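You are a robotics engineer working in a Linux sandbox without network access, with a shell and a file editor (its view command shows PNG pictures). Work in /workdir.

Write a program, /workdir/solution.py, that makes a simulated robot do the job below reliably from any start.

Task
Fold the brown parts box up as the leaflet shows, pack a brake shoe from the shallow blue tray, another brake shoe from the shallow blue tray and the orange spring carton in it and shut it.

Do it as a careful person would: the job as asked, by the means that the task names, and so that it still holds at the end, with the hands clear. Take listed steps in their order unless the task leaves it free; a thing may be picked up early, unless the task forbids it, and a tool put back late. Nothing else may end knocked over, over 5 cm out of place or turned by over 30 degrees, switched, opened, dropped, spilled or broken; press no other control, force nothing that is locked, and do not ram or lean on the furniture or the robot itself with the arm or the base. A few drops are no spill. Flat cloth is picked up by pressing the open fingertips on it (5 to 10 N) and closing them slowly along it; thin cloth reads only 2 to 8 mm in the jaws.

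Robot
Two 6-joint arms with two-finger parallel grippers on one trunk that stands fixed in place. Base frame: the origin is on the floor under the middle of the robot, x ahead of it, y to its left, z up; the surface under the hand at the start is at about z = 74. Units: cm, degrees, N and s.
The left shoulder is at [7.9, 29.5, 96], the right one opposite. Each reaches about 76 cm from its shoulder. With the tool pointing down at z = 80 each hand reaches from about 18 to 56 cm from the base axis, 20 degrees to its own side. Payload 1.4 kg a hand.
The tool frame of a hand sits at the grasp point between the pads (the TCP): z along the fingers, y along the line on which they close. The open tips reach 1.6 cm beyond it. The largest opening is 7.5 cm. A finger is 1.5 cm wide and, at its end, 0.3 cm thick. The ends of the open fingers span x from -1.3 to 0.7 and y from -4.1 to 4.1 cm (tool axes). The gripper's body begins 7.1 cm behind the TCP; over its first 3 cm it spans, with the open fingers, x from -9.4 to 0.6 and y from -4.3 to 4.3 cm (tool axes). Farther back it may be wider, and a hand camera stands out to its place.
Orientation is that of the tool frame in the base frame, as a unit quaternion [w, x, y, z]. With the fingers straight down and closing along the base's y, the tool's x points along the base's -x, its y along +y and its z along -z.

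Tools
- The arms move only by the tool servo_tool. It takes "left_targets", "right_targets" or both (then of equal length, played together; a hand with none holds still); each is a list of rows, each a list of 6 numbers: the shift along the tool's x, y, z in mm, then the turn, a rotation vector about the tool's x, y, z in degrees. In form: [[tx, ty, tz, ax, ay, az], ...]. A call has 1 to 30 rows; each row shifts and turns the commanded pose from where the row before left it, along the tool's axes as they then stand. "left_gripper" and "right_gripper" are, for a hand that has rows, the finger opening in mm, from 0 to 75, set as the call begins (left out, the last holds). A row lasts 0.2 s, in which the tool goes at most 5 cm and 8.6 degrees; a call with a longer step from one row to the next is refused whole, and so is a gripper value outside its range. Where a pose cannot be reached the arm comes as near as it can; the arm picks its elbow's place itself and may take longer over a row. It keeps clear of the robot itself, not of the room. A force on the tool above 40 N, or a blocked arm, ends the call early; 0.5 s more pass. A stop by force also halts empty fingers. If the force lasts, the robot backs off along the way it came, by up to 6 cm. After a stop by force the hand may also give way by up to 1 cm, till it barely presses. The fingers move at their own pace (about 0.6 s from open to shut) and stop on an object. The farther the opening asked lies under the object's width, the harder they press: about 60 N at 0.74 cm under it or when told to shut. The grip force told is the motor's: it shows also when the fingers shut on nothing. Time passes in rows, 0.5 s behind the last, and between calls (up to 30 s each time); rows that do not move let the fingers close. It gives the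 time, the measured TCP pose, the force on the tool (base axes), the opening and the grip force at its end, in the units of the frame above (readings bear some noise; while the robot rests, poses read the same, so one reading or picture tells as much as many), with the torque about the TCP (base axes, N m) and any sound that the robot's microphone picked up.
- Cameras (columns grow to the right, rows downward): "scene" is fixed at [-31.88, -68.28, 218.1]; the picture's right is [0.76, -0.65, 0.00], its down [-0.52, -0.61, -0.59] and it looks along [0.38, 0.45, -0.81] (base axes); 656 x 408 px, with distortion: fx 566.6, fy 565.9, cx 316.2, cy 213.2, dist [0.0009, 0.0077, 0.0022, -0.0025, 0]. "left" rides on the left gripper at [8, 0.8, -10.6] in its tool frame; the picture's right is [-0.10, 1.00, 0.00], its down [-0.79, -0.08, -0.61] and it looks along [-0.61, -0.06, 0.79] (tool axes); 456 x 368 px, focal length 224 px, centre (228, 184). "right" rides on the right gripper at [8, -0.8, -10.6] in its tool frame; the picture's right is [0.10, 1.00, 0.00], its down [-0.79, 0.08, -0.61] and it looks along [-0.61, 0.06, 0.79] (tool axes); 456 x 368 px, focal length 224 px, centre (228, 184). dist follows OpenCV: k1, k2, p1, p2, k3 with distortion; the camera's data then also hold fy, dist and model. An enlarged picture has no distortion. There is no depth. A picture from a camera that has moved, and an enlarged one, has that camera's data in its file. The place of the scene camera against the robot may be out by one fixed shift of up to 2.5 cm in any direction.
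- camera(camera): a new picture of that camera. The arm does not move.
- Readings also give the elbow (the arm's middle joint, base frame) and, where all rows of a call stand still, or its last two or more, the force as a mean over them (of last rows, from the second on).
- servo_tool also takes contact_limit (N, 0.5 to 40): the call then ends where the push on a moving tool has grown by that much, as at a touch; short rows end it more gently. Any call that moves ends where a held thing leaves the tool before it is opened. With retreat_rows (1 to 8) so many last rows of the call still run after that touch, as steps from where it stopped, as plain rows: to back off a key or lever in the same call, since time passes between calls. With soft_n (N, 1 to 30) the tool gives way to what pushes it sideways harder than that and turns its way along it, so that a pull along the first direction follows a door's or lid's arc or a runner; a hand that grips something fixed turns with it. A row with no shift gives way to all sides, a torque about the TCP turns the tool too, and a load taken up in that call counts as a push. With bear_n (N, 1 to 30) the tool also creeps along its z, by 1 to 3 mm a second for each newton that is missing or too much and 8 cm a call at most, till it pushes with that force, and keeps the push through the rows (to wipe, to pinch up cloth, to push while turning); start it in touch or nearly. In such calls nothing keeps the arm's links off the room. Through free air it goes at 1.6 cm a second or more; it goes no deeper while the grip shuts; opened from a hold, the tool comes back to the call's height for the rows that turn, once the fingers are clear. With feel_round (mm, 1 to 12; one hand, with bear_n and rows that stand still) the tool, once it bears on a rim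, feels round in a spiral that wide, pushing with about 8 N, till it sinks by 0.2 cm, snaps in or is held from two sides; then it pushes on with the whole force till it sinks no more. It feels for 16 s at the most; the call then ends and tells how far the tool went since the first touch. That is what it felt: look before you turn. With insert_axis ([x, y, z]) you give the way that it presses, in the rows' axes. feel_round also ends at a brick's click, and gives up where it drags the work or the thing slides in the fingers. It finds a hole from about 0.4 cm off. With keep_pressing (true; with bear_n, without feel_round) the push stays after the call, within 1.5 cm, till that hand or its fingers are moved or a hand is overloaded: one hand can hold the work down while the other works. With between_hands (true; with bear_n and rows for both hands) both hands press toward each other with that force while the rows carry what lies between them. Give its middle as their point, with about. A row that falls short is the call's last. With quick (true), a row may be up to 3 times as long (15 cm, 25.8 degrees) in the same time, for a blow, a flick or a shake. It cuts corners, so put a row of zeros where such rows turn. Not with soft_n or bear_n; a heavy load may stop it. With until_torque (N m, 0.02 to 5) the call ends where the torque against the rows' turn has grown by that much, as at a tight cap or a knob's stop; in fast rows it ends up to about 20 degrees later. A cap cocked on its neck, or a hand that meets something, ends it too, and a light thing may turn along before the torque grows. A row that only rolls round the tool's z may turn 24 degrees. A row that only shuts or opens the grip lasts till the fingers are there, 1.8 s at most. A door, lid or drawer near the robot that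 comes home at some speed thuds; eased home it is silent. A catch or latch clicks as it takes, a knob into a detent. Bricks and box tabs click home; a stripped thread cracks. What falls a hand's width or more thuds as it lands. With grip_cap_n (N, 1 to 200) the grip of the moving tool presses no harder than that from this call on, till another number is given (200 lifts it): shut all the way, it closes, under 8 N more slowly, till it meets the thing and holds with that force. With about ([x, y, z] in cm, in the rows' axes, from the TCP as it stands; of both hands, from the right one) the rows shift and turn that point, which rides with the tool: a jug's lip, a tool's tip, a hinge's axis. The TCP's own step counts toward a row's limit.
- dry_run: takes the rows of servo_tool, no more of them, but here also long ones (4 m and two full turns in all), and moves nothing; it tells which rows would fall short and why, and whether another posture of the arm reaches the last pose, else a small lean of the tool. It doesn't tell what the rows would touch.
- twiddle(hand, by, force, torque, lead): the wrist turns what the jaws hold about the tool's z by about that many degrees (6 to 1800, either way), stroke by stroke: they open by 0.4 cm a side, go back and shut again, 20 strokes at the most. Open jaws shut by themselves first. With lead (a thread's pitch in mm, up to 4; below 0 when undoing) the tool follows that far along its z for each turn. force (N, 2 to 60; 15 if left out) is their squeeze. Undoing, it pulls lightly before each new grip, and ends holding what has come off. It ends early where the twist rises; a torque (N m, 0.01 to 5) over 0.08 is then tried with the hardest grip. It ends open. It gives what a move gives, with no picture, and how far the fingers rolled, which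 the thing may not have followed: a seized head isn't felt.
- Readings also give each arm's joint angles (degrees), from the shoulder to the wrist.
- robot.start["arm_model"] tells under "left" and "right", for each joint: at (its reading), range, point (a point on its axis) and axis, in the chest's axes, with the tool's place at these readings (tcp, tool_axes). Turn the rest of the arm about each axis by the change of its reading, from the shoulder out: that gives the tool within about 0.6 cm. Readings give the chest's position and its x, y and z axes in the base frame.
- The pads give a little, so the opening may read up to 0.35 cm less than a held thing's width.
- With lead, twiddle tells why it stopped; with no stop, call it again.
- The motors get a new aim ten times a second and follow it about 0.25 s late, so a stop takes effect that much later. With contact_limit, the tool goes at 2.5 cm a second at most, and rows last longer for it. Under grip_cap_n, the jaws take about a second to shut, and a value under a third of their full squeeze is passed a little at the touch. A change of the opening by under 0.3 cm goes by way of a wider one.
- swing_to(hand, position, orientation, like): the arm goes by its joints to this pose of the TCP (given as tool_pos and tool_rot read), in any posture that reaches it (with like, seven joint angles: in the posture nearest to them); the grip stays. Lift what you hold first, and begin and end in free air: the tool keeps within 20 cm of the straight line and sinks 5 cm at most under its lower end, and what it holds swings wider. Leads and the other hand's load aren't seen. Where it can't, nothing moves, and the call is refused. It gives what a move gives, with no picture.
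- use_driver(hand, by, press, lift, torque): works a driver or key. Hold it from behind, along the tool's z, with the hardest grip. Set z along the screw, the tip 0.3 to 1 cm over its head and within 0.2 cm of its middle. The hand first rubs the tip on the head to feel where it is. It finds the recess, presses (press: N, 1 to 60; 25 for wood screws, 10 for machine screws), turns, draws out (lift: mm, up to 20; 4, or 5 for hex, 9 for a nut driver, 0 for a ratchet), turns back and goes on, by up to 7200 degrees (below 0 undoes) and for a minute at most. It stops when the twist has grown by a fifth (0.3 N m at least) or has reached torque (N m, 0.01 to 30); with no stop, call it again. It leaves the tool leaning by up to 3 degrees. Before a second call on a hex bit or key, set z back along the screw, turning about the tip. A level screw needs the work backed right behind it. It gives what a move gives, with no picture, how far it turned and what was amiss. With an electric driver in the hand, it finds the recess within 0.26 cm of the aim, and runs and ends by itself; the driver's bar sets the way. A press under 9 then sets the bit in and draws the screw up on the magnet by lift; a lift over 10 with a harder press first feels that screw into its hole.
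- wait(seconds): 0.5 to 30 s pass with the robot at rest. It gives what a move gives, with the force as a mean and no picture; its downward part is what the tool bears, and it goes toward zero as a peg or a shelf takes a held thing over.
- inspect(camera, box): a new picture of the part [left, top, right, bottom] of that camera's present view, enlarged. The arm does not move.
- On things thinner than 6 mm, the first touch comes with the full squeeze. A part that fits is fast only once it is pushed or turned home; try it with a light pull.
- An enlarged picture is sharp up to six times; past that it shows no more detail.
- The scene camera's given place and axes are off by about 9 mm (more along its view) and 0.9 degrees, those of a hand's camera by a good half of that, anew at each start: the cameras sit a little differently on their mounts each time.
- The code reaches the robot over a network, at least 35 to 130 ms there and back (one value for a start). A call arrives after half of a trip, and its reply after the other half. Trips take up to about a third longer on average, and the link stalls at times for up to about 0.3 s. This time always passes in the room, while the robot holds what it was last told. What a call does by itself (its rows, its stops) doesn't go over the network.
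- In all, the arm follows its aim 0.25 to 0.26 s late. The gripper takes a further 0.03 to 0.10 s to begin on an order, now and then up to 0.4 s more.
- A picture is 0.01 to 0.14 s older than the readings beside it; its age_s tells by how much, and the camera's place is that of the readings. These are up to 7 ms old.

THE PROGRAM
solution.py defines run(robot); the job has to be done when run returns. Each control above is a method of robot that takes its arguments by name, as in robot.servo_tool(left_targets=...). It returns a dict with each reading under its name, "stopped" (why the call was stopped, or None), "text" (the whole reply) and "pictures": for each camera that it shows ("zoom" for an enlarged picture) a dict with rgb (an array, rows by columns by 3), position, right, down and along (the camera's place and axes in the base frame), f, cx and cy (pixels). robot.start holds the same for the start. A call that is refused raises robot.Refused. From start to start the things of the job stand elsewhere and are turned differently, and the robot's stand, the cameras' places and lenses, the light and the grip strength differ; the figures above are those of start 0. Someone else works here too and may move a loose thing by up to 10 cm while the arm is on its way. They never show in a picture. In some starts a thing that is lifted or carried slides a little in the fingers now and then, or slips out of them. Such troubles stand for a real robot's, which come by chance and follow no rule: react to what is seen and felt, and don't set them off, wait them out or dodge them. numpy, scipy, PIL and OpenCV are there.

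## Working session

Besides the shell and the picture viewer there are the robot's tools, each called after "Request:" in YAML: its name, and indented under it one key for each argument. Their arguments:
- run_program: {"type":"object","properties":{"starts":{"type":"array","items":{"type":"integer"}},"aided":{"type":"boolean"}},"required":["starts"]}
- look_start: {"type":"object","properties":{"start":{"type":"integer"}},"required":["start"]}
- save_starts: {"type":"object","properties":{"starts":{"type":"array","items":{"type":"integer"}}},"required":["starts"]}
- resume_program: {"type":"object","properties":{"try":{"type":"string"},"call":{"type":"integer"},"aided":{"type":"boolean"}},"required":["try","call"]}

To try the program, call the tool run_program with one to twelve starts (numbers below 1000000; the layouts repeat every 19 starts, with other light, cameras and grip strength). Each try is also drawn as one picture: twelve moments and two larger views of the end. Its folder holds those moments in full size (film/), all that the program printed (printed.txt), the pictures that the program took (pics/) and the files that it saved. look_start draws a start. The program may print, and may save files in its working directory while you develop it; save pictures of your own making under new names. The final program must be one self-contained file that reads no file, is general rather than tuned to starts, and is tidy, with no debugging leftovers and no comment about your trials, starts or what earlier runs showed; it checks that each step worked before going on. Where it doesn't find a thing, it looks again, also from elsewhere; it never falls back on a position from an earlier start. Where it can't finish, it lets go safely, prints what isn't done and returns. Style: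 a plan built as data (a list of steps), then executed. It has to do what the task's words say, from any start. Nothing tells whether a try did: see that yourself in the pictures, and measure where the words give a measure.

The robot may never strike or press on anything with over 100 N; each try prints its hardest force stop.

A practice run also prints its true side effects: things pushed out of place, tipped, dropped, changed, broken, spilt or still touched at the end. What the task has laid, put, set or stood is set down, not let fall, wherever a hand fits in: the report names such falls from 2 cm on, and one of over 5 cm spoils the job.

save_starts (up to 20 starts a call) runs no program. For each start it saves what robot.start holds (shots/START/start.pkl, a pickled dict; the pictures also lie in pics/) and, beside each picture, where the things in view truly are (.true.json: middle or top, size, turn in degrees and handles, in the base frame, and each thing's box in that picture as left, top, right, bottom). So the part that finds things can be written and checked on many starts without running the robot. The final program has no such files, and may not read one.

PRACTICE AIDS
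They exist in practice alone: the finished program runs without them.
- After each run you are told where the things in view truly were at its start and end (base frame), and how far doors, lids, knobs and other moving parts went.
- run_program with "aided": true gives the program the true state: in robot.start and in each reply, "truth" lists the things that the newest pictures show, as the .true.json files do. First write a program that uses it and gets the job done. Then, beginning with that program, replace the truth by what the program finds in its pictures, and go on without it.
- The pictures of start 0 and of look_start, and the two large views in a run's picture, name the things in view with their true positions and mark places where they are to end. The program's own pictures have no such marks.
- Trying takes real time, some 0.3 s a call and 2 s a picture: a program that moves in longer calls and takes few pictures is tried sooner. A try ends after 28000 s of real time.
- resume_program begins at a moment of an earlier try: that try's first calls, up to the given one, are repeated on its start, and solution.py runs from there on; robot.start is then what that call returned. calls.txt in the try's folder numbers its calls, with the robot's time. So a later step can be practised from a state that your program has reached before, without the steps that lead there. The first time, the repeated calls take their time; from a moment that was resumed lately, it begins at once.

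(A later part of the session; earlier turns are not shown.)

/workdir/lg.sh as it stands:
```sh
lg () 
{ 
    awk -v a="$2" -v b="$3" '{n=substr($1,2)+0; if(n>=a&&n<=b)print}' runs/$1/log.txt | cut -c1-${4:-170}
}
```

```bash
cd /workdir && cat s/b_arm.py && sed -n 1,200p s/e_job.py
```

```text
# ---------------------------------------------------------------- arms

class Aim(NamedTuple):
    """The tool's point `at` is to be at `point`, turned as `axes`, and to bear on the work with `force` and `twist`."""
    point: np.ndarray
    axes: np.ndarray
    at: np.ndarray = TIP
    force: np.ndarray = ZERO
    twist: np.ndarray = ZERO

    def about(self, at):
        return self.point + self.axes @ (at - self.at)

    def shifted(self, by):
        return Aim(self.point + by, self.axes, self.at)

    def pushing(self, force):
        return self._replace(force=np.asarray(force, float))


FREE = Aim(ZERO, np.eye(3))


class Arm:
    """One arm: its errors against the readings, and moves that allow for them and for its soft joints."""

    def __init__(self, robot, name):
        self.robot, self.name = robot, name
        self.side = 1 if name == 'left' else -1
        self.errors = np.zeros(15)  # joint zeros, base shift, camera shift, camera turn
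        self.lag = np.zeros(6)
        self.load = []  # the solids that the hand carries, in the tool's frame
        self.in_step, self.pinning = True, False
        self.heard, self.balance = '', None
        self.take(robot.start)
        self.command = self.read
        self.aim = self.present()

    def take(self, reply):
        w, x, y, z = reply[self.name + '_tool_rot']
        self.read = np.array(reply[self.name + '_tool_pos'], float), Rotation.from_quat([x, y, z, w]).as_matrix()
        self.opening = reply[self.name + '_opening']
        self.heard += reply.get('heard') or ''

    def unread(self, q, aim=FREE):
        """How far the joints bend under their load without it showing in the readings."""
        chain = Chain(self.side, q)
        load = chain.weight() - chain.torques(aim)
        return load * FLEX + np.tanh(load / 0.1) * PLAY

    def pose_at(self, q, errors):
        chain, base = Chain(self.side, q + errors[:6]), arm_base(self.side)
        return base + TRUNK_LEAN @ (chain.position - base) + TRUNK_SHIFT + errors[6:9], TRUNK_LEAN @ chain.axes

    def joints(self, aim=FREE):
        q = joints_for(self.side, *self.read)[0]
        return q + self.unread(q, aim)

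    def present(self, aim=FREE):
        """Where the point of `aim` truly is, under its load."""
        position, axes = self.pose_at(self.joints(aim), self.errors)
        return Aim(position + axes @ aim.at, axes, aim.at)

    def solve(self, aim):
        """The joint readings at which the tool truly is at `aim`, and their room to the limits."""
        base = arm_base(self.side)
        position = base + TRUNK_LEAN.T @ (aim.about(ZERO) - base - TRUNK_SHIFT - self.errors[6:9])
        q, slack = joints_for(self.side, position, TRUNK_LEAN.T @ aim.axes)
        q = q - self.errors[:6] - self.unread(q, aim)
        return q, min(*(q - JOINT_RANGE[:, 0]), *(JOINT_RANGE[:, 1] - q), 5 * slack)

    def motors(self, q, aim):
        """The arm as it has to be commanded, so that at the readings `q` it bears on the work as `aim` asks."""
        return Chain(self.side, q + self.lag + Chain(self.side, q).torques(aim) / STIFFNESS)

    def clearance(self, *aims, grip=0.3):
        return min(self.motors(self.solve(aim)[0], aim).clearance(grip) for aim in aims)

    def room(self, *aims, grip=0.3):
        """The least room at the aims, to the joints' limits (degrees) and to the robot's own body (4 for a cm)."""
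        return min(*(self.solve(aim)[1] for aim in aims), 4 * self.clearance(*aims, grip=grip))

    def path(self, aims, pace):
        """Aims for single rows, easing into the last."""
        last, rows = self.aim, []
        for aim in aims:
            start, turn = last.about(aim.at), rotvec(last.axes.T @ aim.axes)
            count = max(np.linalg.norm(aim.point - start) / pace, np.linalg.norm(turn) / min(7.5, 5 * pace),
                        np.linalg.norm(aim.force - last.force) / 4, 1)
            shares = list(np.arange(1, math.ceil(count) + 1) / math.ceil(count))
            if aim is aims[-1] and pace > 1:
                shares[-1:] = [1 - part * shares[0] for part in (0.4, 0.1, 0)]
            rows += [Aim(start + (aim.point - start) * s, last.axes @ from_rotvec(turn * s), aim.at,
                         last.force + (aim.force - last.force) * s, last.twist + (aim.twist - last.twist) * s)
                     for s in shares]
            last = aim
        return rows

    def move(self, *aims, via=(), pace=3.0, grip=None, cap=200, rest=0):
        """Goes roughly `via` some places, then through the aims, at `pace` cm a row; `cap` limits the grip's force."""
        aims = aims or (self.aim,)
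        if min(self.solve(aim)[1] for aim in aims) < -2:
            raise Trouble(f'the {self.name} hand cannot reach its place')
        before, poses = self.solve(self.aim)[0], []
        for aim in self.path((*via, *aims), pace) + [aims[-1]] * rest:
            for dodge in np.arange(0, 6, 0.3):
                q = np.clip(self.solve(aim._replace(point=aim.point + dodge * X))[0], *(JOINT_RANGE + (0.5, -0.5)).T)
                if self.motors(q, aim).clearance(max(self.opening, grip or 0)) > 0.4:
                    break
            self.lag = np.clip(self.lag + q - before, -FRICTION_LAG, FRICTION_LAG)
            chain = self.motors(q, aim)
            poses.append((chain.position, chain.axes))
            before = q
        self.aim = aims[-1]
        halt = self.play(poses, grip, cap)
        if halt:
            self.command = self.read
            self.loosen()
            self.recover()
            raise Trouble(f'the {self.name} arm was halted: {halt}')

    def travel(self, goal, *then, height=9.0, grip=None):
        """Rises till the tips are `height` over the table, crosses over by the joints and comes down at `goal`."""
        if not self.in_step:
            self.recover()
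        ends = [Aim(aim.about(TIP), aim.axes) for aim in (self.aim, goal)]
        ends = [aim.shifted(UP * max(0.0, TABLE + height - aim.point[2])) for aim in ends]
        first, last = (self.solve(aim)[0] for aim in ends)
        count, between = math.ceil(np.abs(last - first).max() / 15), []
        for share in np.arange(1, count) / max(count, 1):
            q = first + (last - first) * share
            position, axes = self.pose_at(q + self.unread(q), self.errors)
            tip = position + axes @ TIP
            tip[2] = ends[0].point[2] + (ends[1].point[2] - ends[0].point[2]) * share
            between.append(Aim(tip, axes))
        self.move(goal, *then, via=(ends[0], *between, ends[1]), grip=grip)

    def play(self, poses, grip=None, cap=200):
        """Sends commanded poses as rows; gives the reason if the robot did not play them all."""
        rows, goals = [], []
        for goal, (position, axes) in enumerate(poses):
            start, turned = self.command
            turn = rotvec(turned.T @ axes)
            count = math.ceil(max(np.linalg.norm(position - start) / 4.8, np.linalg.norm(turn) / 8.4, 1))
            for index in range(count):
                shift = (turned @ from_rotvec(turn * index / count)).T @ (position - start) * 10
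                rows.append([float(value) / count for value in (*shift, *turn)])
                goals.append(goal)
            self.command = position, axes
        options = {} if grip is None else {self.name + '_gripper': float(np.clip(grip * 10, 0, 75)), 'grip_cap_n': cap}
        for first in range(0, len(rows), 30):
            reply = self.robot.servo_tool(**{self.name + '_targets': rows[first:first + 30]}, **options)
            self.take(reply)
            self.other.take(reply)
            halt = reply['stopped'] or next((reply[key] for key in reply if 'out of reach' in key), None)
            if reply['stopped']:
                for arm in (self, self.other):
                    arm.command, arm.in_step = arm.read, False
            if halt and 'left the tool' in halt and not self.load:
                row = re.search(r'row (\d+)', halt)
                if self.other.aim.force.any():
                    self.other.move()
                return self.play(poses[goals[min(first + int(row.group(1)) - 1 if row else first, len(goals) - 1)]:],
                                 grip if options else None, cap)
            if halt:
                return halt
            options = {}
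        return None

    def resync(self):
        """Makes the commanded pose known again."""
        x, y, z, w = Rotation.from_matrix(self.read[1]).as_quat()
        try:
            reply = self.robot.swing_to(hand=self.name, position=self.read[0].tolist(), orientation=[w, x, y, z])
        except self.robot.Refused:
            return
        self.command, self.in_step = self.read, True
        self.take(reply)

    def loosen(self):
        """Lets go of any card between the fingers."""
        if not self.load and not self.pinning and self.opening < 6:
            self.play([self.command] * 2, grip=max(2.5, self.opening + 1))

    def recover(self):
        """After a halt the commanded pose is unknown: lifts the hand free and sets it anew."""
        if not self.in_step:
            self.command = self.read
        self.pinning = False
        goal = self.read[0][2] + 2
        for _ in range(4):
            position, axes = self.command
            if self.play([(position + UP * rise, axes) for rise in (1, 2, 3)]) or self.read[0][2] > goal:
                break
        self.command, self.in_step = self.read, False
        self.resync()
        self.aim = self.present()


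# ---------------------------------------------------------------- the workplace

class Bench:
    """The two arms, the box and the sight of it."""

    def __init__(self, robot):
        self.robot, self.box = robot, Box()
        self.arms = self.left, self.right = Arm(robot, 'left'), Arm(robot, 'right')
        self.left.other, self.right.other = self.right, self.left
        self.sight = Sight(self.box, self.arms)
        self.found_x = None
        self.packed = []  # the footprints of the parts in the box

    def look(self, *arms, drift=1.0):
        """Brings the belief about the box up to date; gives how far it had moved."""
        before = self.box.values[:3].copy()
        parts = [np.array([self.box.place((u, v, w)) for u, v in body for w in (CARD, 2.4)]) for body in self.packed]
        views = [View(arm, clutter=parts) for arm in arms or self.arms]
        folded = np.abs(self.box.values[3:]) > 8
        for doubts in (drift * np.array([0.6, 0.6, 2, *(0.3 + 1.2 * folded)]), [6, 6, 15, *(1 + 9 * folded)]):
            if self.sight.fit(views, np.maximum(self.box.doubts, doubts) * self.box.loose):
                return np.linalg.norm((self.box.values[:3] - before) / (1, 1, 4))
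        raise Trouble('the box does not look as it should')

    def hover(self, arm, aim_now, grip=None):
        """Goes to a place over the box and looks, till the box has stayed where it was."""
        for _ in range(4):
            arm.travel(aim_now(), grip=grip)
            if self.look() < 1.5:
                return
        raise Trouble('the box does not lie still')

    def watch(self):
        """Takes the right hand out of the way, to where its camera sees the whole box."""
        tip = np.array([31, -13, TABLE + 20])
        toward = unit((self.box.place(ZERO) - tip) * (1, 1, 0) + 15 * Y)
        self.right.travel(Aim(tip, axes_from(toward * sin(24) - UP * cos(24), -toward)), height=14, grip=7.5)

    def allowed(self, place, nearer=4.5):
        """The place, but at most so much `nearer` to the table's edge than the box was found."""
        return max(place[0], self.found_x - nearer), place[1], place[2]

    def hold(self, arm, spot, z, push, x=-UP, grip=0.0):
        """Presses the blank onto the table with the fingertips."""
        down = self.box.aim((*spot, CARD), z, x)
        arm.travel(down.shifted(0.6 * UP), grip=grip)
        arm.pinning = True
        arm.move(down.pushing(-3 * UP), down.pushing(-push * UP), pace=0.12)

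    @staticmethod
    def lift_off(arm, by):
        arm.pinning = False
        if arm.aim.force.any():
            arm.move(arm.aim.pushing(ZERO), arm.aim.shifted(by))

    def let_go(self):
        for arm in self.arms:
            if arm.in_step and arm.aim.force.any():
                with contextlib.suppress(Trouble):
                    arm.move(arm.aim.shifted(ZERO))
            arm.loosen()
            arm.recover()

    def survey(self):
        """Takes both hands up and looks for the box, from one place after another."""
        self.watch()
        if self.box['back wall'] > 12:
            go_over_lid(self.left, self.box)
            with contextlib.suppress(Trouble):
                return self.look()
        height = self.box.height() + 5
        for shift in ((0, 8), (0, 20), (5, 0), (0, 32)):
            x, y = np.clip(self.box.values[:2] + shift, (29, 10), (41, 50))
            lookout = Aim(np.array([x, y, TABLE + max(18, height)]), axes_from((x - 33) / 30 * X - UP, -X))
            with contextlib.suppress(Trouble):
                self.left.travel(lookout, height=height, grip=7.5)
                return self.look()
        raise Trouble('the box is not to be made out')


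class Step:
    """A part of the job, which `act` does and `done` checks; `at` is where the box has to lie for it."""
    at = None

    def __init__(self, bench, **settings):
        self.bench, self.box, self.left, self.right = bench, bench.box, bench.left, bench.right
        self.finished = False
        vars(self).update(settings)

    def done(self):
        return self.finished

    def misplaced(self):
        return self.at and np.any(np.abs(self.box.values[:3] - self.bench.allowed(self.at)) > (2.2, 2.5, 7))

    def prepare(self):
        if self.misplaced():
            for arm in self.bench.arms:
                self.bench.lift_off(arm, 4 * UP)
            self.bench.watch()
            Fetch(self.bench, panel='right side', along=ZERO, camera=Y, place=self.at).act()

    def wait(self, seconds):
        self.bench.robot.wait(seconds=seconds)


class FindBox(Step):
    LOOKOUTS = [(30, 16), (30, 34), (36, 24), (30, 50), (32, 2)]

    def act(self):
        self.right.travel(Aim(np.array([30, -24, TABLE + 20]), axes_from(-UP, -X)), grip=7.5)
        views = []
        for x, y in self.LOOKOUTS:
            self.left.travel(Aim(np.array([x, y, TABLE + 23]), axes_from(-UP, -X)), grip=7.5)
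            views.append(View(self.left))
            if len(views) > 1 and self.match(views):
                self.bench.found_x, self.finished = self.box['x'], True
                return

    def match(self, views):
        """Tries the blank at every turn on the card that lies within reach."""
        card = np.vstack([view.on_level(np.argwhere(cv2.erode(view.card, np.ones((25, 25))) > 0)[:, ::-1], TABLE)
                          for view in views])
        card = card[np.linalg.norm(card - arm_base(1), axis=1) < 70]
        if len(card) < 500:
            return False
        doubts, guesses = np.array([6, 6, 15] + [0] * (len(STATE) - 3)), []
        for yaw in range(-180, 180, 15):
            middle = np.median(card, axis=0) - rot(UP, yaw) @ (0, 7, 0)
            guesses.append(np.array([*middle[:2], yaw, *self.box.values[3:]]))
        guesses.sort(key=lambda values: sum(view.mismatch(Shape(values)) for view in views))
        self.box.values = min((Sight.search(views, guess, doubts) for guess in guesses[:6]), key=lambda fit: fit[1])[0]
        return self.bench.sight.fit(views, doubts)


class Calibrate(Step):
    """Learns how an arm and its camera differ from their readings, from views of the box in many postures."""
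    POSTURES = [(0, 0, 0, 18), (0, 0, 25, 10), (0, 30, 5, 14), (-45, 0, -15, 16), (-85, 0, 0, 12), (-85, 35, 0, 14),
                (-85, -35, 0, 14), (0, -30, 5, 14), (0, 0, -15, 20), (45, 0, 20, 16), (80, 0, 0, 12), (80, 35, 0, 14),
                (80, -35, 0, 14)]

    def act(self):
        arm = getattr(self.bench, self.hand)
        if arm is self.right:
            self.left.travel(self.box.aim((-2, 24, 16), -UP, -X), grip=7.5)
        over = self.box.place((0, self.over, 5)) + 3 * self.camera
        self.over += 1.5
        arm.travel(Aim(np.maximum(over, (29, -np.inf, 0)), axes_from(-UP, self.camera)), grip=7)
        self.bench.sight.fingertips(arm)
        seen = 0
        for turn, sway, nod, height in self.POSTURES:
            axes = rot(UP, turn * arm.side + self.turned) @ axes_from(-UP, -X) @ rot(X, sway) @ rot(Y, -nod)
            sight = axes @ (-0.3, 0, 1)
            camera = self.box.place((0, self.middle, 0)) + sight * (height + 12) / sight[2]
            aims = [Aim(camera + shift * X + back * arm.side * Y, axes, np.array([8, 0, -10.7]))
                    for back in (0, 5, 10, 15) for shift in (0, 4, -4, 8, 12)]
            aim = next((aim for aim in aims if arm.room(aim, grip=7.5) > 5 and self.clear(aim)), None)
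            if aim:
                arm.travel(aim, grip=7.5)
                try:
                    self.bench.look(arm, drift=0)
                    seen += 1
                except Trouble:
                    continue
        self.finished = seen >= 6
        self.bench.watch()
        if self.finished and arm is self.right:
            self.bench.sight.settle()

    def clear(self, aim):
        """Whether the hand stays over the part of the table where the blank was found."""
        x, _, z = (aim.about(ZERO) + np.vstack([HAND, TIP]) @ aim.axes.T).T
        return x.max() < max(self.bench.found_x + 14, 46) and z.min() > TABLE + 8


# ---------------------------------------------------------------- folding with one hand

GRIPPABLE = 40  # the least angle at which shutting the jaws sets a panel upright


class Crease(Step):
    """Work of the left hand on a panel that is hinged to a part lying flat on the table."""
    lean, dwell = ZERO, 3

    def __init__(self, bench, **settings):
        super().__init__(bench, **settings)
        panel = PANELS[self.panel]
        self.out = np.array([*panel.out, 0.0])
        self.spot = np.array([*panel.crease, 0.0]) + self.along
        self.depth = next(depth for depth in np.arange(1, 6, 0.02) if BLANK.panel_at(self.spot + depth * self.out) == 255)
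        self.outer = np.sign(axes_from(-UP, self.camera)[:, 1] @ self.out)
        self.held_at = 0.0
        self.drops = itertools.cycle((0.27, 0.35, 0.2))  # how much lower the outer fingertip lands than the inner one

    def aim(self, out, up, tilt=0, finger=0, down=0, inward=0):
        """The tips `out` from the crease, pointing outward by `tilt`; `finger` moves the point toward the outer one."""
        return self.box.aim(self.spot + self.out * out + UP * up, self.out * sin(tilt) - UP * cos(tilt) + self.lean,
                            self.camera, TIP + Y * self.outer * finger, -down * UP - inward * self.out)
```

```bash
cd /workdir && . ./lg.sh; lg 100_start109 0 70 260
```

```text
[0] STEP 0 find the box t=0/0
[5]   look [24.4 14.3  0. ] e[-1.5  0.7  0.6] q1.00,0.82,261
[5] STEP 1 calibrate the left arm t=7/13
[9]   look [24.7 13.9  0.2] e[-1.2  0.3  0.8] q1.00,0.98,111
[11]   LOOK FAILED [24.7 13.9  0.2] e[-1.2  0.3  0.8] q0.00,0.00,0
[11]   LOOK FAILED [24.7 13.9  0.2] e[-1.2  0.3  0.8] q0.00,0.00,0
[14] TROUBLE the left arm was halted: row 7 (row 7: the arm would meet the robot's body; short by 0.5 cm and 2.0 degrees) act:958>travel:293>move:277 [25.9 13.6 -0.6] t0 
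[22]   look [25.  13.7  0.6] e[-0.9  0.1  1.2] q1.00,0.93,266
[26]   look [24.9 13.7  0.6] e[-1.   0.1  1.2] q1.00,0.96,112
[28]   LOOK FAILED [24.9 13.7  0.6] e[-1.   0.1  1.2] q0.00,0.00,0
[28]   LOOK FAILED [24.9 13.7  0.6] e[-1.   0.1  1.2] q0.00,0.00,0
[31] TROUBLE the left arm was halted: row 10 (row 10: the arm would meet the robot's body; short by 1.0 cm and 3.0 degrees) act:958>travel:293>move:277 [25.9 13.6 -0.6] t0 
[39]   look [24.9 13.6  0.5] e[-1.   0.   1.1] q1.00,0.92,247
[43]   look [24.9 13.6  0.5] e[-1.   0.   1.2] q1.00,0.97,115
[45]   LOOK FAILED [24.9 13.6  0.5] e[-1.   0.   1.2] q0.00,0.00,0
[45]   LOOK FAILED [24.9 13.6  0.5] e[-1.   0.   1.2] q0.00,0.00,0
[48] TROUBLE the left arm was halted: row 10 (row 10: the arm would meet the robot's body; short by 0.9 cm and 3.0 degrees) act:958>travel:293>move:277 [25.9 13.6 -0.6] t0 
[56]   look [24.9 13.7  0.6] e[-1.   0.1  1.2] q1.00,0.93,249
[60]   look [24.9 13.6  0.6] e[-1.   0.   1.2] q1.00,0.97,112
[62]   LOOK FAILED [24.9 13.6  0.6] e[-1.   0.   1.2] q0.00,0.00,0
[62]   LOOK FAILED [24.9 13.6  0.6] e[-1.   0.   1.2] q0.00,0.00,0
[65] TROUBLE the left arm was halted: row 7 (row 7: the arm would meet the robot's body; short by 0.6 cm and 2.0 degrees) act:958>travel:293>move:277 [25.9 13.6 -0.6] t0 
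[69] FAILED calibrate the left arm
[70] END [25.9 13.6 -0.6] t0  t=93/143
```

```bash
cd /workdir && cat s/a_geom.py && sed -n 200,420p s/e_job.py
```

```text
"""Folds the parts box, packs two brake shoes and the spring carton into it and shuts it.

A model of the box is fitted to what the hands' cameras show. The steps of PLAN work from that model,
and each is checked by sight or by feel before the next begins. Units: cm, degrees, N and s.
"""
import contextlib
import functools
import itertools
import math
import re
from typing import NamedTuple

import cv2
import numpy as np
from scipy import spatial
from scipy.spatial.transform import Rotation

X, Y, UP = np.eye(3)
ZERO = np.zeros(3)
TABLE = 74.0


class Trouble(Exception):
    """A move or a step did not go as planned."""


# ---------------------------------------------------------------- geometry

def sin(degrees):
    return math.sin(math.radians(degrees))


def cos(degrees):
    return math.cos(math.radians(degrees))


def unit(v):
    v = np.asarray(v, float)
    return v / np.linalg.norm(v)


def from_rotvec(degrees):
    return cv2.Rodrigues(np.radians(np.asarray(degrees, float)))[0]


def rotvec(matrix):
    return np.degrees(Rotation.from_matrix(matrix).as_rotvec())


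def rot(axis, degrees):
    return from_rotvec(unit(axis) * degrees)


def axes_from(z, x):
    """Tool axes with the fingers along z and the camera's side as near to x as can be."""
    z = unit(z)
    x = unit(np.asarray(x, float) - z * np.dot(x, z))
    return np.column_stack([x, np.cross(z, x), z])


# ---------------------------------------------------------------- kinematics

JOINT_RANGE = np.array([[-148, 173], [-88, 118], [2, 175], [-88, 88], [2, 178], [-118, 118]], float)
STIFFNESS = np.array([1.4, 1.4, 1.4, 0.175, 0.175, 0.175])    # N m a degree
FRICTION_LAG = np.array([0.12, 0.28, 0.28, 0.25, 0.25, 0.12])  # degrees
FLEX = np.array([0, 0.05, 0.01, 0.32, 0.59, 0])                # unread degrees a N m
PLAY = np.array([0, 0.05, 0.28, 0.14, 0.05, 0.31])             # unread degrees
TRUNK_LEAN = from_rotvec([-0.03, -1.07, -0.2])
TRUNK_SHIFT = np.array([-0.07, 0, -0.17])
UPPER_ARM, FOREARM, ELBOW_BEND = 26.4, 25.224, math.atan2(6, 24.5)
SHELF = (16.75, 43, 80.2, 85.6)  # the shelf that bears the arms: front, half width, bottom, top

# The hand's shape, in the tool's frame.
TIP = np.array([-0.15, 0, 1.6])
CUBE = np.array(list(itertools.product((-1, 1), repeat=3)))
FINGER = np.array([(0.6, 0, 1.6), (0.6, 0.3, 1.6), (-0.9, 0, 1.6), (-0.9, 0.3, 1.6), (0.6, 0, -5.5), (0.6, 2.6, -4.8),
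                   (-9.4, 0, -5.2), (-9.4, 2.8, -5.2), (0.6, 2.8, -7.3)])
PALM = CUBE * (5.05, 4.8, 1.8) + (-4.35, 0, -7.2)
WRIST = CUBE * (3.3, 3.3, 7) + (-4.4, 0, -14)
CAMERA = CUBE * (5, 2.5, 2.5) + (5.5, 0, -11.5)
HAND = np.vstack([PALM, WRIST, CAMERA])
# What the robot keeps clear of itself: middles and radii; y counts in half openings of the jaws.
BALLS = np.array([(8.2, 0, -12, 1.8), (-3.8, 0, -17, 2.7), (-7.5, 0, -7.9, 3.9), (-1.7, 0, -7.1, 3.7)]
                 + [(x, side, z, radius) for side in (1, -1)
                    for x, z, radius in ((-7.5, -7.9, 3.4), (-1.7, -7.1, 3.2), (-0.55, -2.9, 1.8), (0, 1, 0.6))])


def arm_base(side):
    return np.array([6.0, 30.0 * side, 96.0])


def joints_for(side, position, axes):
    """The joint angles of a tool pose, and how far (cm) the arm is from being stretched out."""
    wrist = position - 4.40 * axes[:, 0] - 16.62 * axes[:, 2] - arm_base(side)
    yaw = math.atan2(wrist[1], wrist[0])
    out, across = np.array([math.cos(yaw), math.sin(yaw), 0]), np.array([-math.sin(yaw), math.cos(yaw), 0])
    z = axes[:, 2]
    pitch = math.atan2(z @ out, z[2]) % (2 * math.pi)
    link = out * math.sin(pitch) + UP * math.cos(pitch)
    normal = out * math.cos(pitch) - UP * math.sin(pitch)
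    sway = math.asin(np.clip(z @ across, -1, 1))
    roll = math.atan2(axes[:, 0] @ np.cross(z, normal), axes[:, 0] @ normal)
    end = wrist - 7.41 * link
    ahead, above = end @ out - 2.0, end[2]
    span = math.hypot(ahead, above)
    bend = math.acos(np.clip((span ** 2 - UPPER_ARM ** 2 - FOREARM ** 2) / (2 * UPPER_ARM * FOREARM), -1, 1))
    shoulder = math.atan2(ahead, above) - math.atan2(FOREARM * math.sin(bend), UPPER_ARM + FOREARM * math.cos(bend))
    elbow = bend + ELBOW_BEND
    q = np.degrees([-side * yaw, shoulder, elbow, pitch - shoulder - elbow, math.pi / 2 + side * sway, -side * roll])
    return q, UPPER_ARM + FOREARM - span


class Chain:
    """An arm at given joint angles."""

    def __init__(self, side, q):
        yaw, shoulder, elbow, nod, sway, roll = np.radians(
            [-side * q[0], q[1], q[2], q[3], side * (q[4] - 90), -side * q[5]])
        out, across = np.array([math.cos(yaw), math.sin(yaw), 0]), np.array([-math.sin(yaw), math.cos(yaw), 0])

        def lean(angle):
            return out * math.sin(angle) + UP * math.cos(angle)

        link, normal = lean(shoulder + elbow + nod), lean(shoulder + elbow + nod + math.pi / 2)
        z = link * math.cos(sway) + across * math.sin(sway)
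        x = normal * math.cos(roll) + np.cross(z, normal) * math.sin(roll)
        p = np.cumsum([arm_base(side), 2.0 * out, UPPER_ARM * lean(shoulder),
                       FOREARM * lean(shoulder + elbow - ELBOW_BEND), 7.41 * link, ZERO], axis=0)
        self.side, self.points = side, p
        self.hinges = np.array([-side * UP, across, across, across, -side * normal, -side * z])
        self.position = p[5] + 4.40 * x + 16.62 * z
        self.axes = np.column_stack([x, np.cross(z, x), z])
        self.masses = [(1.15, (p[1] + p[2]) / 2), (0.69, p[2] + 0.73 * (p[3] - p[2])),
                       (0.46, p[3] + 6 * link - 4 * normal), (0.37, p[5]), (0.95, p[5] + 7 * z + 0.5 * x)]

    def torques(self, aim):
        """The joint torques (N m) that make the tool push and twist as `aim` asks."""
        levers = self.position + self.axes @ aim.at - self.points
        return np.cross(self.hinges, levers) @ aim.force / 100 + self.hinges @ aim.twist

    def clearance(self, opening):
        """How far the hand and wrist are from the robot's shelf and shoulder."""
        middles = np.vstack([self.position + BALLS[:, :3] * (1, opening / 2, 1) @ self.axes.T, self.points[3]])
        x, y, z = middles.T
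        beyond = np.array([x - SHELF[0], np.abs(y) - SHELF[1], np.maximum(SHELF[2] - z, z - SHELF[3])])
        shelf = np.linalg.norm(np.maximum(beyond, 0), axis=0) + np.minimum(beyond.max(axis=0), 0)
        shoulder = np.linalg.norm(middles - arm_base(self.side), axis=1) - 7
        return np.min(np.minimum(shelf, shoulder) - np.append(BALLS[:, 3], 4.2))

    def weight(self):
        torque = np.zeros(6)
        for count, (mass, centre) in enumerate(self.masses, 2):
            lever, hinge = centre - self.points[:count], self.hinges[:count]
            torque[:count] += 0.0981 * mass * (lever[:, 0] * hinge[:, 1] - lever[:, 1] * hinge[:, 0])
        return torque

                            self.camera, TIP + Y * self.outer * finger, -down * UP - inward * self.out)

    def tips(self):
        offset = self.box.local(self.left.present(self.left.aim).point) - self.spot
        return offset @ self.out, offset[2]

    def hover(self):
        self.bench.hover(self.left, lambda: self.aim(1, 9), grip=6.5)

    def stroke(self):
        """Pins the crease with one fingertip, clamps the panel's edge with the other and rolls the edge up."""
        arm, aim, angle = self.left, self.aim, max(self.box[self.panel], 0)
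        squeeze, push, inward, drop = (14, 16, 2.5, next(self.drops)) if angle < 10 else (11, 13, 0, 0.18)
        span, top = self.depth * cos(angle), min(50, 78 - angle)
        start = -math.degrees(drop / span)
        while top > 25 and arm.room(*[aim(out, up, top, -span / 2, 10) for out, up in ((0.1, 0.25), (-1, -3))], grip=span) < 2:
            top -= 1
        arm.move(aim(span / 2, 1.2 + self.depth * sin(angle), start), grip=span + 1.6)
        arm.move(aim(span / 2, 0.7, start), pace=1)
        arm.move(aim(span / 2, 0.12, start, down=3), pace=0.12, rest=1)
        arm.move(grip=span - 0.1)
        arm.move(aim(0.1, 0.25, start, -arm.opening / 2, push, inward), pace=1)
        arm.move(grip=arm.opening - 0.7, cap=squeeze, rest=1)
        inner = -arm.opening / 2
        self.box.expect(self.panel, angle + 15, 12)
        arm.move(*[aim(0.1, 0.25, tilt, inner, min(push + 2, 7.5 / sin(tilt)), inward * max(0, 1 - tilt / 30))
                   for tilt in np.linspace(2, top, 5)], pace=0.9)
        self.wait(self.dwell)
        arm.move(aim(0.1, 0.25, top - 24, inner, 13), pace=1.4)
        arm.move(aim(0.1, 0.45, top - 24, inner), grip=arm.opening + 0.35)
        arm.move(aim(span / 2 - 1.5, self.depth + 1, top - 34), grip=span + 1)

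    def grip(self):
        """Shuts the jaws on a panel that stands off the table, which sets it upright between them."""
        arm, angle = self.left, self.box[self.panel]
        height = np.interp(angle, (36, 48, 62), (0.8, 1.1, 1.7))
        edge, inner = self.depth * cos(angle), height * cos(angle)
        arm.move(self.aim((edge + inner) / 2, self.depth + 1.2), grip=abs(edge - inner) + 2.4)
        arm.move(self.aim((edge + inner) / 2, height * sin(angle) + 0.2), pace=1.5)
        self.box.expect(self.panel, max(angle, 50), 10)
        if angle < 56:
            arm.move(grip=0, cap=26, rest=4)
        if angle >= 48 or arm.opening < 1.2:
            arm.move(grip=0, rest=1)
        if arm.opening > 1.2:
            raise Trouble(f'the jaws did not shut on the {self.panel}')
        self.held_at = self.tips()[1] - CARD / 2

    def carry(self, place, **bounds):
        """Draws the box over the table by the gripped panel."""
        for key, value, doubt in zip(POSE, self.bench.allowed(place, **bounds), (1.5, 1.5, 5)):
            self.box.expect(key, value, doubt)
        self.left.move(self.aim(0, self.held_at + 0.25), pace=1.5)

    def roll(self, peak, moment, seconds):
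        """Turns the gripped panel about its crease to `peak` and back; the box slides to where the wrist allows that."""
        def turned(tilt, down, twist, slide):
            aim = self.aim(slide - self.held_at * sin(tilt), CARD / 2 + self.held_at * cos(tilt), tilt, down=down)
            return aim._replace(twist=self.box.way(np.cross(self.out, UP)) * twist)

        top, slide = peak - 90, 0
        for _ in range(2 * self.slide):
            if self.left.solve(turned(top + 6, 5, moment, slide))[1] < 1:
                slide += 0.5 * (self.left.clearance(*[turned(top * share, 5, moment, slide + 0.5) for share in (0.6, 1)]) > 0.7)
        while top > 20 and self.left.solve(turned(top, 9 * moment, moment, slide))[1] < 1:
            top -= 1
        self.box.expect(self.panel, max(self.box[self.panel], SET * (top + 90)), 12)
        self.box.doubt(POSE, 1.5)
        for name, panel in PANELS.items():
            if panel.parent == self.panel:
                self.box.expect(name, min(self.box[name], -0.33 * top), 8)
            elif panel.parent == PANELS[self.panel].parent and panel.out[0] == -self.out[0] and self.box[name] > 8:
                self.box.doubt([name], 10)
        self.left.move(*[turned(top * share, 2 + (9 * moment - 2) * share ** 2, moment * (0.25 + 0.75 * share),
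                                slide * min(1, 1.8 * share)) for share in np.linspace(0, 1, 10)[1:]], pace=1.4, rest=1)
        self.wait(seconds)
        self.left.move(*[turned(top * share, 2 + 2 * share, 0.4 * share, slide * min(1, 1.8 * share))
                         for share in np.linspace(1, 0, 9)[1:]], pace=1.5)

    def release(self):
        self.left.move(self.aim(0, self.held_at + 0.5), self.aim(0, 8), grip=3, pace=1.5)


class Crack(Crease):
    """Breaks a crease in, so that its panel stands off the table."""
    least = GRIPPABLE

    def done(self):
        return self.box[self.panel] >= self.least

    def act(self):
        self.hover()
        for _ in range(5):
            if self.box[self.panel] < self.least:
                self.stroke()
                self.hover()


class Fetch(Crack):
    """Draws the box by a panel to a `place`, if its left side lies too near the robot."""

    def done(self):
        return self.finished or self.box.place((*PANELS['left side'].crease, 0))[0] > 28.5

    def act(self):
        super().act()
        if super().done():
            self.grip()
            self.carry(self.place)
            self.release()
            self.hover()
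            self.finished = True


class FoldUp(Crease):
    """Folds a panel so far over that it springs back to upright."""
    peak, least = 154, 86

    def done(self):
        return self.box[self.panel] >= self.least

    def act(self):
        self.hover()
        for _ in range(10):
            if self.done():
                return
            if self.box[self.panel] < GRIPPABLE:
                self.stroke()
            else:
                self.grip()
                self.carry(self.place, nearer=8)
                if 1.2 < self.held_at < 2.3:
                    self.roll(self.peak, self.moment, 8)
                    self.least = max(self.least - 4, 78)
                else:
                    self.roll(118, 0.4, 0.5)
                self.carry(self.leave)
                self.release()
            self.hover()
```

```bash
cd /workdir && sed -n 1,200p s/f_two.py; cat s/p_plan.py
```

```text
# ---------------------------------------------------------------- folding with both hands

class Ear(Step):
    """One hand holds the blank down; the other grips an ear from above and turns it in."""
    at, peak, tilt, gape = (38, 23, 0), 148, 0, 3.5

    def done(self):
        return self.box[self.panel] >= 73

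    def aim(self, angle, height, down=0, side=86):
        u, v = np.sign(PANELS[self.panel].crease)
        standing = rot(Y, u * (90 - side))
        along, up = standing @ (-u * sin(angle), v * cos(angle), 0), standing @ UP
        point = np.array([u * 9.65, v * 8.83, CARD / 2]) + up * height + along * self.radius
        return self.box.aim(point, along * sin(self.tilt) - up * cos(self.tilt), along * u, force=-down * UP)

    def hold(self):
        if self.hand == 'left' and not self.right.pinning:
            self.left.travel(self.box.aim((0, 5, 12), -UP, -X), grip=7.5)
            self.bench.look(self.left)
            self.bench.hold(self.right, (-7.3, -14.2), (0.3, 0.78, -1), 7)
        if self.hand == 'right':
            self.bench.lift_off(self.right, 4 * UP)
            self.right.travel(self.box.aim((-5, -28, 12), -UP, -X), grip=7.5)
            self.bench.look()
            self.bench.hold(self.left, (0, 3.5), (0, -sin(35), -cos(35)), 12, grip=7.5)

    def act(self):
        self.hold()
        arm, aim = getattr(self.bench, self.hand), self.aim
        for _ in range(4):
            self.tilt = 0
            start = angle = self.box[self.panel]
            while start < 60 and arm.room(aim(start, 2.5), aim(start, 5), grip=self.gape) < 5:
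                start += 2
            whole = start - angle < 15
            top = self.peak if whole else 2 * start + 22
            rooms = {}
            for self.tilt in range(-12, 17, 2):
                rooms[self.tilt] = arm.room(*[aim(turn, height) for turn in np.linspace(start, top, 3) for height in (2, 7.5)],
                                            grip=self.gape)
            self.tilt = max(rooms, key=lambda tilt: min(rooms[tilt], 5) - abs(tilt) / 20)
            grasp = aim(angle, 2.5, side=self.box[PANELS[self.panel].parent])._replace(axes=aim(start, 2.5).axes)
            arm.move(grip=self.gape + (start - angle) / 20)
            arm.travel(grasp, height=7.5)
            if not whole:
                arm.move(grip=0, cap=20, rest=4)
            arm.move(grip=0, rest=1)
            end = max(start, top * (0.58 if whole else 0.5))
            self.box.expect(self.panel, end, max(10, (end - angle) / 2))
            self.box.doubt(POSE, 1.5)
            self.box.doubt(['yaw'], 5)
            arm.move(*[aim(turn, 2.5, 2) for turn in np.linspace(start, top, 12)], rest=1)
            self.wait(8 if whole else 0.5)
            arm.move(*[aim(turn, 2.5) for turn in np.linspace(top, end, 6)[1:]])
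            arm.move(aim(end, 2.8), aim(end, 7.5), grip=2, pace=1.5)
            arm.move(aim(end, 11), grip=7.5, rest=1)
            self.bench.look(arm)
            if self.done() or self.misplaced():
                return


class FrontWall(Step):
    """Rolls the front wall over the ears and presses its tabs into the slots."""
    at = (38, 23, 0)
    PINCH = -3 * X
    PINCHED = {'front wall': 90, 'wall top': 58.5, 'inner wall': 121.5}
    SPRUNG_BACK = {'front wall': 52, 'wall top': 35, 'inner wall': 70}
    LOCKED = {'front wall': 89.5, 'wall top': 84, 'inner wall': 96.5,
              'left side': 89.5, 'right side': 89.5, 'left front ear': 89.5, 'right front ear': 89.5}

    def done(self):
        return self.box['front wall'] > 84 and self.box['wall top'] + self.box['inner wall'] > 160

    def bend(self):
        return self.box['wall top'] + self.box['inner wall']

    def aim(self, wall, bend, tilt, push=0, finger=0):
        """A fingertip on the outside of the inner wall, which is folded by `bend` against the front wall."""
        def along(angle):
            return np.array([0, -cos(angle), sin(angle)])

        inward = along(wall + bend + 90)
        point = (0, -9.15, CARD / 2) + 5.11 * along(wall) + 0.67 * along(wall + min(12, bend / 2)) + 2.9 * along(wall + bend)
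        point, at = (point + 0.7 * along(wall + bend) + self.PINCH, (0.4, finger, 1.6)) if finger else (point, TIP)
        return self.box.aim(point - inward * CARD / 2, (0.42 * bool(finger), sin(tilt), -cos(tilt)), -X, at, inward * push)

    def act(self):
        self.bench.lift_off(self.left, 2 * UP)
        self.bench.hover(self.right, lambda: self.box.aim((0, -22, 9), (0, sin(20), -cos(20)), -X - Y), grip=7.5)
        self.bench.hold(self.left, (0, 3.5), (0, -sin(30), -cos(30)), 16, grip=7.5)
        if self.box['front wall'] < 25:
            self.lift()
        else:
            self.right.travel(self.aim(self.box['front wall'] - 14, min(self.bend(), 80), 40, finger=2.35), height=11, grip=4.5)
        self.roll_over()
        self.pinch()
        self.seat()
        if self.done():
            self.box.lock(self.LOCKED)

    def lift(self):
        """Slides the shut fingers under the inner wall and raises the front wall with it."""
        arm, bend = self.right, self.bend() + 2
        low = [self.box.aim((0, v, w), (0, sin(48), -cos(48)), -X) for v, w in ((-22, 1.5), (-21, 0.55), (-18.5, 0.55))]
        arm.travel(low[0], grip=0)
        arm.move(*low[1:], pace=0.8)
        self.box.expect('front wall', 44, 20)
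        self.box.doubt(['inner wall', 'left front ear', 'right front ear'], 6)
        arm.move(*[self.aim(wall, bend + 5 + wall / 5, 50, 3 + (wall > 30)) for wall in (5, *range(15, 91, 15))], pace=1.1)
        if arm.present(arm.aim).point[2] < arm.aim.point[2] - 0.8:
            self.box.expect('front wall', 10, 20)
            raise Trouble('the front wall slid off the fingers')
        arm.move(self.aim(70, bend + 12, 50, 2), self.aim(45, bend, 50), self.aim(25, bend, 50), pace=1.5)

    def roll_over(self):
        """Pushes the inner wall over and down with the leading one of the open fingers."""
        arm, wall, bend = self.right, self.box['front wall'], min(self.bend() + 2, 80)
        aim = functools.partial(self.aim, finger=2.35)
        arm.move(aim(wall - 14, bend, 40))
        arm.move(grip=4.5)
        self.box.expect('inner wall', 60, 20)
        arm.move(aim(wall, bend, 40), aim((wall + 92) / 2, min(bend + 10, 85), 35, 2.5), aim(92, min(bend + 20, 90), 30, 4),
                 aim(92, np.clip(bend + 20, 65, 90), 25, 7), pace=1)
        arm.move(aim(92, 90, 20, 9), pace=1)
        arm.move(aim(92, 120, 12).pushing(-10 * UP), pace=1)

    def pinch(self):
        """Squeezes the two walls together, first at their top and then low down."""
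        def astride(inward, height, down=0):
            return self.box.aim(self.PINCH + (0, inward - 9.15, height), (0.65, 0, -1), -X, (0.4, 0, 1.6), -down * UP)

        arm = self.right
        arm.move(grip=0, rest=2)
        height = self.box.local(arm.present().point)[2]
        self.box.expect_all(self.SPRUNG_BACK, 15)
        if arm.opening < 0.5:
            raise Trouble('the front wall is not between the fingers')
        arm.move(astride(arm.opening / 2 - 0.15, height), pace=1)
        arm.move(astride(0.7, height), grip=2.6, rest=1)
        arm.move(astride(1.1, 1.3, 6), pace=1)
        arm.move(astride(0.35, 1.3), pace=1)
        arm.move(grip=0, rest=2)
        self.wait(5)

    def seat(self):
        """The left hand presses on the wall's top while the right one works the tabs over the slots."""
        def on_top(height, push=0):
            return self.box.aim((6, across, height), (0, -0.25, -1), Y - X, force=-push * UP)

        left, right, across, landed = self.left, self.right, -8.65, False
        self.bench.lift_off(left, UP)
        left.move(grip=0.7)
        left.move(left.aim.shifted(self.box.way((2, 0, 2))), on_top(8).shifted(self.box.way((-3, 12, 0))), on_top(7.5), rest=1)
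        self.box.expect_all(self.PINCHED, 2)
        with contextlib.suppress(Trouble):
            self.bench.look(left)
        self.box.expect_all(self.SPRUNG_BACK, 15)
        right.heard = ''
        for push, opening in ((18, 2.0), (26, 2.0), (26, 3.6), (26, 3.6), (26, 3.6), (29, 3.6), (29, 3.6)):
            if not landed:
                left.move(on_top(6.3), pace=0.5)
                left.move(on_top(5.7, 3), pace=0.12)
            left.move(on_top(5.5, push), pace=0.5, rest=2)
            _, now, height = self.box.local(left.present(left.aim).point)
            landed = height > 4.8
            if not landed:
                aside = self.box.way(Y) * (now - across)
                across -= 0.3 * np.sign(now - across)
                left.move(left.aim.shifted(aside), on_top(7.5).shifted(aside), on_top(7.5), pace=1)
                continue
            right.move(grip=opening, rest=1)
            if 'click' in right.heard:
                self.box.expect_all(self.LOCKED, 3)
                break
            right.move(grip=0, cap=20, rest=2)
        right.move(grip=3.6)
        self.bench.lift_off(left, 3 * UP)
        right.move(right.aim.shifted(UP * 7))
        right.move(right.aim.shifted(self.box.way((0, -12, 3))))
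        left.travel(self.box.aim((0, 8, 14), -UP, -X), grip=7.5)
        self.bench.watch()
        self.bench.look()


def on_lid(wall, lid, along, flap=0, beyond=0):
    """A point on the outside of the lid, or `beyond` its end on the flap, and the way into the card there."""
    def way(angle):
        return np.array([0, cos(angle), sin(angle)])

    inward = way(wall + lid + flap + 90)
    point = (0, 9.15, CARD / 2) + 5.11 * way(wall) + along * way(wall + lid) + beyond * way(wall + lid + flap)
    return point - inward * CARD / 2, inward


def behind_lid(box, wall, lid, along, tilt, push=0):
    point, inward = on_lid(wall, lid, along)
    return box.aim(point + X, (1.3 * sin(tilt) ** 2, -0.9 * sin(tilt), -cos(tilt)), (-1, 0, -0.4), (0.55, 0, 1.6), inward * push)


# ---------------------------------------------------------------- the plan

PLAN = [
    ('find the box', FindBox, {}),
    ('calibrate the left arm', Calibrate, dict(hand='left', over=8, middle=6, camera=-X, turned=0)),
    ('draw the box clear of the robot', Fetch,
     dict(panel='right side', along=ZERO, camera=Y, place=(38.5, 22, 0))),
    ('fold up the left side', FoldUp,
     dict(panel='left side', along=ZERO, camera=Y, moment=0.85, slide=14, place=(38, 22, 0), leave=(36, 22, 0))),
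    ('fold up the right side', FoldUp,
     dict(panel='right side', along=-4 * Y, camera=Y, moment=0.85, slide=2, place=(34, 20, 10), leave=(38, 23, 0))),
    ('calibrate the right arm', Calibrate, dict(hand='right', over=-16.5, middle=-11, camera=-Y, turned=45)),
    ('break in the inner wall', Crack, dict(panel='inner wall', along=ZERO, camera=-X, least=13, dwell=0.5)),
    ('turn in the right back ear', Ear, dict(panel='right back ear', hand='left', radius=4.6)),
    ('turn in the left back ear', Ear, dict(panel='left back ear', hand='left', radius=3.2, gape=2.8)),
    ('turn in the right front ear', Ear, dict(panel='right front ear', hand='left', radius=4.6)),
    ('turn in the left front ear', Ear, dict(panel='left front ear', hand='right', radius=4.2)),
    ('roll the front wall over and lock its tabs', FrontWall, {}),
    ('fold up the left wing', FoldUp,
     dict(panel='left lid wing', along=Y, camera=-Y, peak=156, moment=0.5, slide=14,
          at=(38.5, 20, 0), place=(38, 20, 0), leave=(35, 20, 0))),
    ('fold up the right wing', FoldUp,
     dict(panel='right lid wing', along=Y, camera=-Y, peak=156, moment=0.5, slide=2, place=(34, 20, -8), leave=(36, 19, 0))),
    ('break in the flap', Crack, dict(panel='lid flap', along=-3 * X, camera=-X, at=(36, 19, 0))),
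    ('raise the back wall and lid', RaiseLid, dict(panel='lid flap', along=ZERO, camera=-X, place=(33.8, 14, -3))),
    ('pack a brake shoe', Pack, dict(part=Shoe())),
    ('pack another brake shoe', Pack, dict(part=Shoe())),
    ('pack the spring carton', Pack, dict(part=Carton())),
    ('shut the lid', Shut, {}),
]
ATTEMPTS = 4


def carry_out(bench, what, step):
    troubled = False
    for _ in range(ATTEMPTS):
        try:
            if troubled:
                bench.survey()
            troubled = False
            if not step.done():
                step.prepare()
                step.act()
            if step.done():
                return True
        except (Trouble, bench.robot.Refused) as trouble:
            print(f'{what}: {trouble}')
            bench.let_go()
            bench.box.doubts = np.minimum(2.5 * bench.box.doubts, 40)
            troubled = bench.found_x is not None
    return False


def run(robot):
    bench = Bench(robot)
    for index, (what, kind, settings) in enumerate(PLAN):
        if not carry_out(bench, what, kind(bench, **settings)):
            bench.let_go()
            print('Not done: ' + '; '.join(step[0] for step in PLAN[index:]))
            return
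    print('The box is folded, packed and shut.')
```

```bash
cd /workdir && . ./lg.sh; lg 100_start112 215 300 260; ls runs/100_start109; ls runs/100_start109/pics | head -20
```

```text
[223]   look [38.4 23.4 -0.4] e[-0.6  0.4  0.2] rbe=83(-3) lbe=-14(+3) q1.00,0.90,127
[223] STEP 8 turn in the left back ear t=424/721
[232]   look [38.3 23.4 -0.3] e[-0.7  0.3  0.3] LS=85 lbe=86 q1.00,0.95,240
[232] STEP 9 turn in the right front ear t=454/789
[242]   look [38.7 23.3 -0.4] e[-0.4  0.2  0.4] RS=86 rfe=3 q0.99,0.97,115
[251]   look [38.5 23.2 -0.2] e[-0.6  0.   0.4] rfe=86 q1.00,0.83,100
[251] STEP 10 turn in the left front ear t=503/903
[255]   look [38.6 23.2 -0.2] e[-0.5 -0.   0.4] q1.00,0.88,172
[261]    STOP stopped in row 2 (left hand): the force on the tool passed its limit at 40 N (the readings are from  act:1185>move:272
[263] TROUBLE the right arm was halted: stopped in row 2 (left hand): the force on the tool passed its limit at 40 N (the readings are from after the stop); the commanded pose is now the measured one act:1185>move:277 [39.  23.4 -2.1] t0 RS=86 LS=80 rfe=86 lfe
[270] TROUBLE the right arm was halted: row 1 (row 1: joint 6 at its end (1 is at the shoulder); short by 3.1 cm and 2.0 degrees) survey:865>watch:836>travel:293>move:277 [39.  23.4 -2.1] t0 RS=86 LS=80 rfe=86 lfe=13 rbe=86 lbe=86 IW=20
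[276] TROUBLE the right arm was halted: row 1 (row 1: joint 6 at its end (1 is at the shoulder); short by 2.9 cm and 2.0 degrees) survey:865>watch:836>travel:293>move:277 [39.  23.4 -2.1] t0 RS=86 LS=80 rfe=86 lfe=13 rbe=86 lbe=86 IW=20
[282] TROUBLE the right arm was halted: row 1 (row 1: joint 6 at its end (1 is at the shoulder); short by 3.2 cm and 2.0 degrees) survey:865>watch:836>travel:293>move:277 [39.  23.4 -2.1] t0 RS=86 LS=80 rfe=86 lfe=13 rbe=86 lbe=86 IW=20
[285] FAILED turn in the left front ear
[286] END [39.  23.4 -2.1] t0 RS=86 LS=80 rfe=86 lfe=13 rbe=86 lbe=86 IW=20 t=549/988
calls.txt
film
film.png
log.txt
looks.pkl
pics
printed.txt
solution.py
states.pkl
trace.pkl
000_left.json
000_left.png
000_right.json
000_right.png
000_scene.json
000_scene.png
003_left.json
003_left.png
006_left.json
006_left.png
009_zoom.json
009_zoom.png
011_left.json
011_left.png
014_left.json
014_left.png
026_left.json
026_left.png
027_right.json
027_right.png
```

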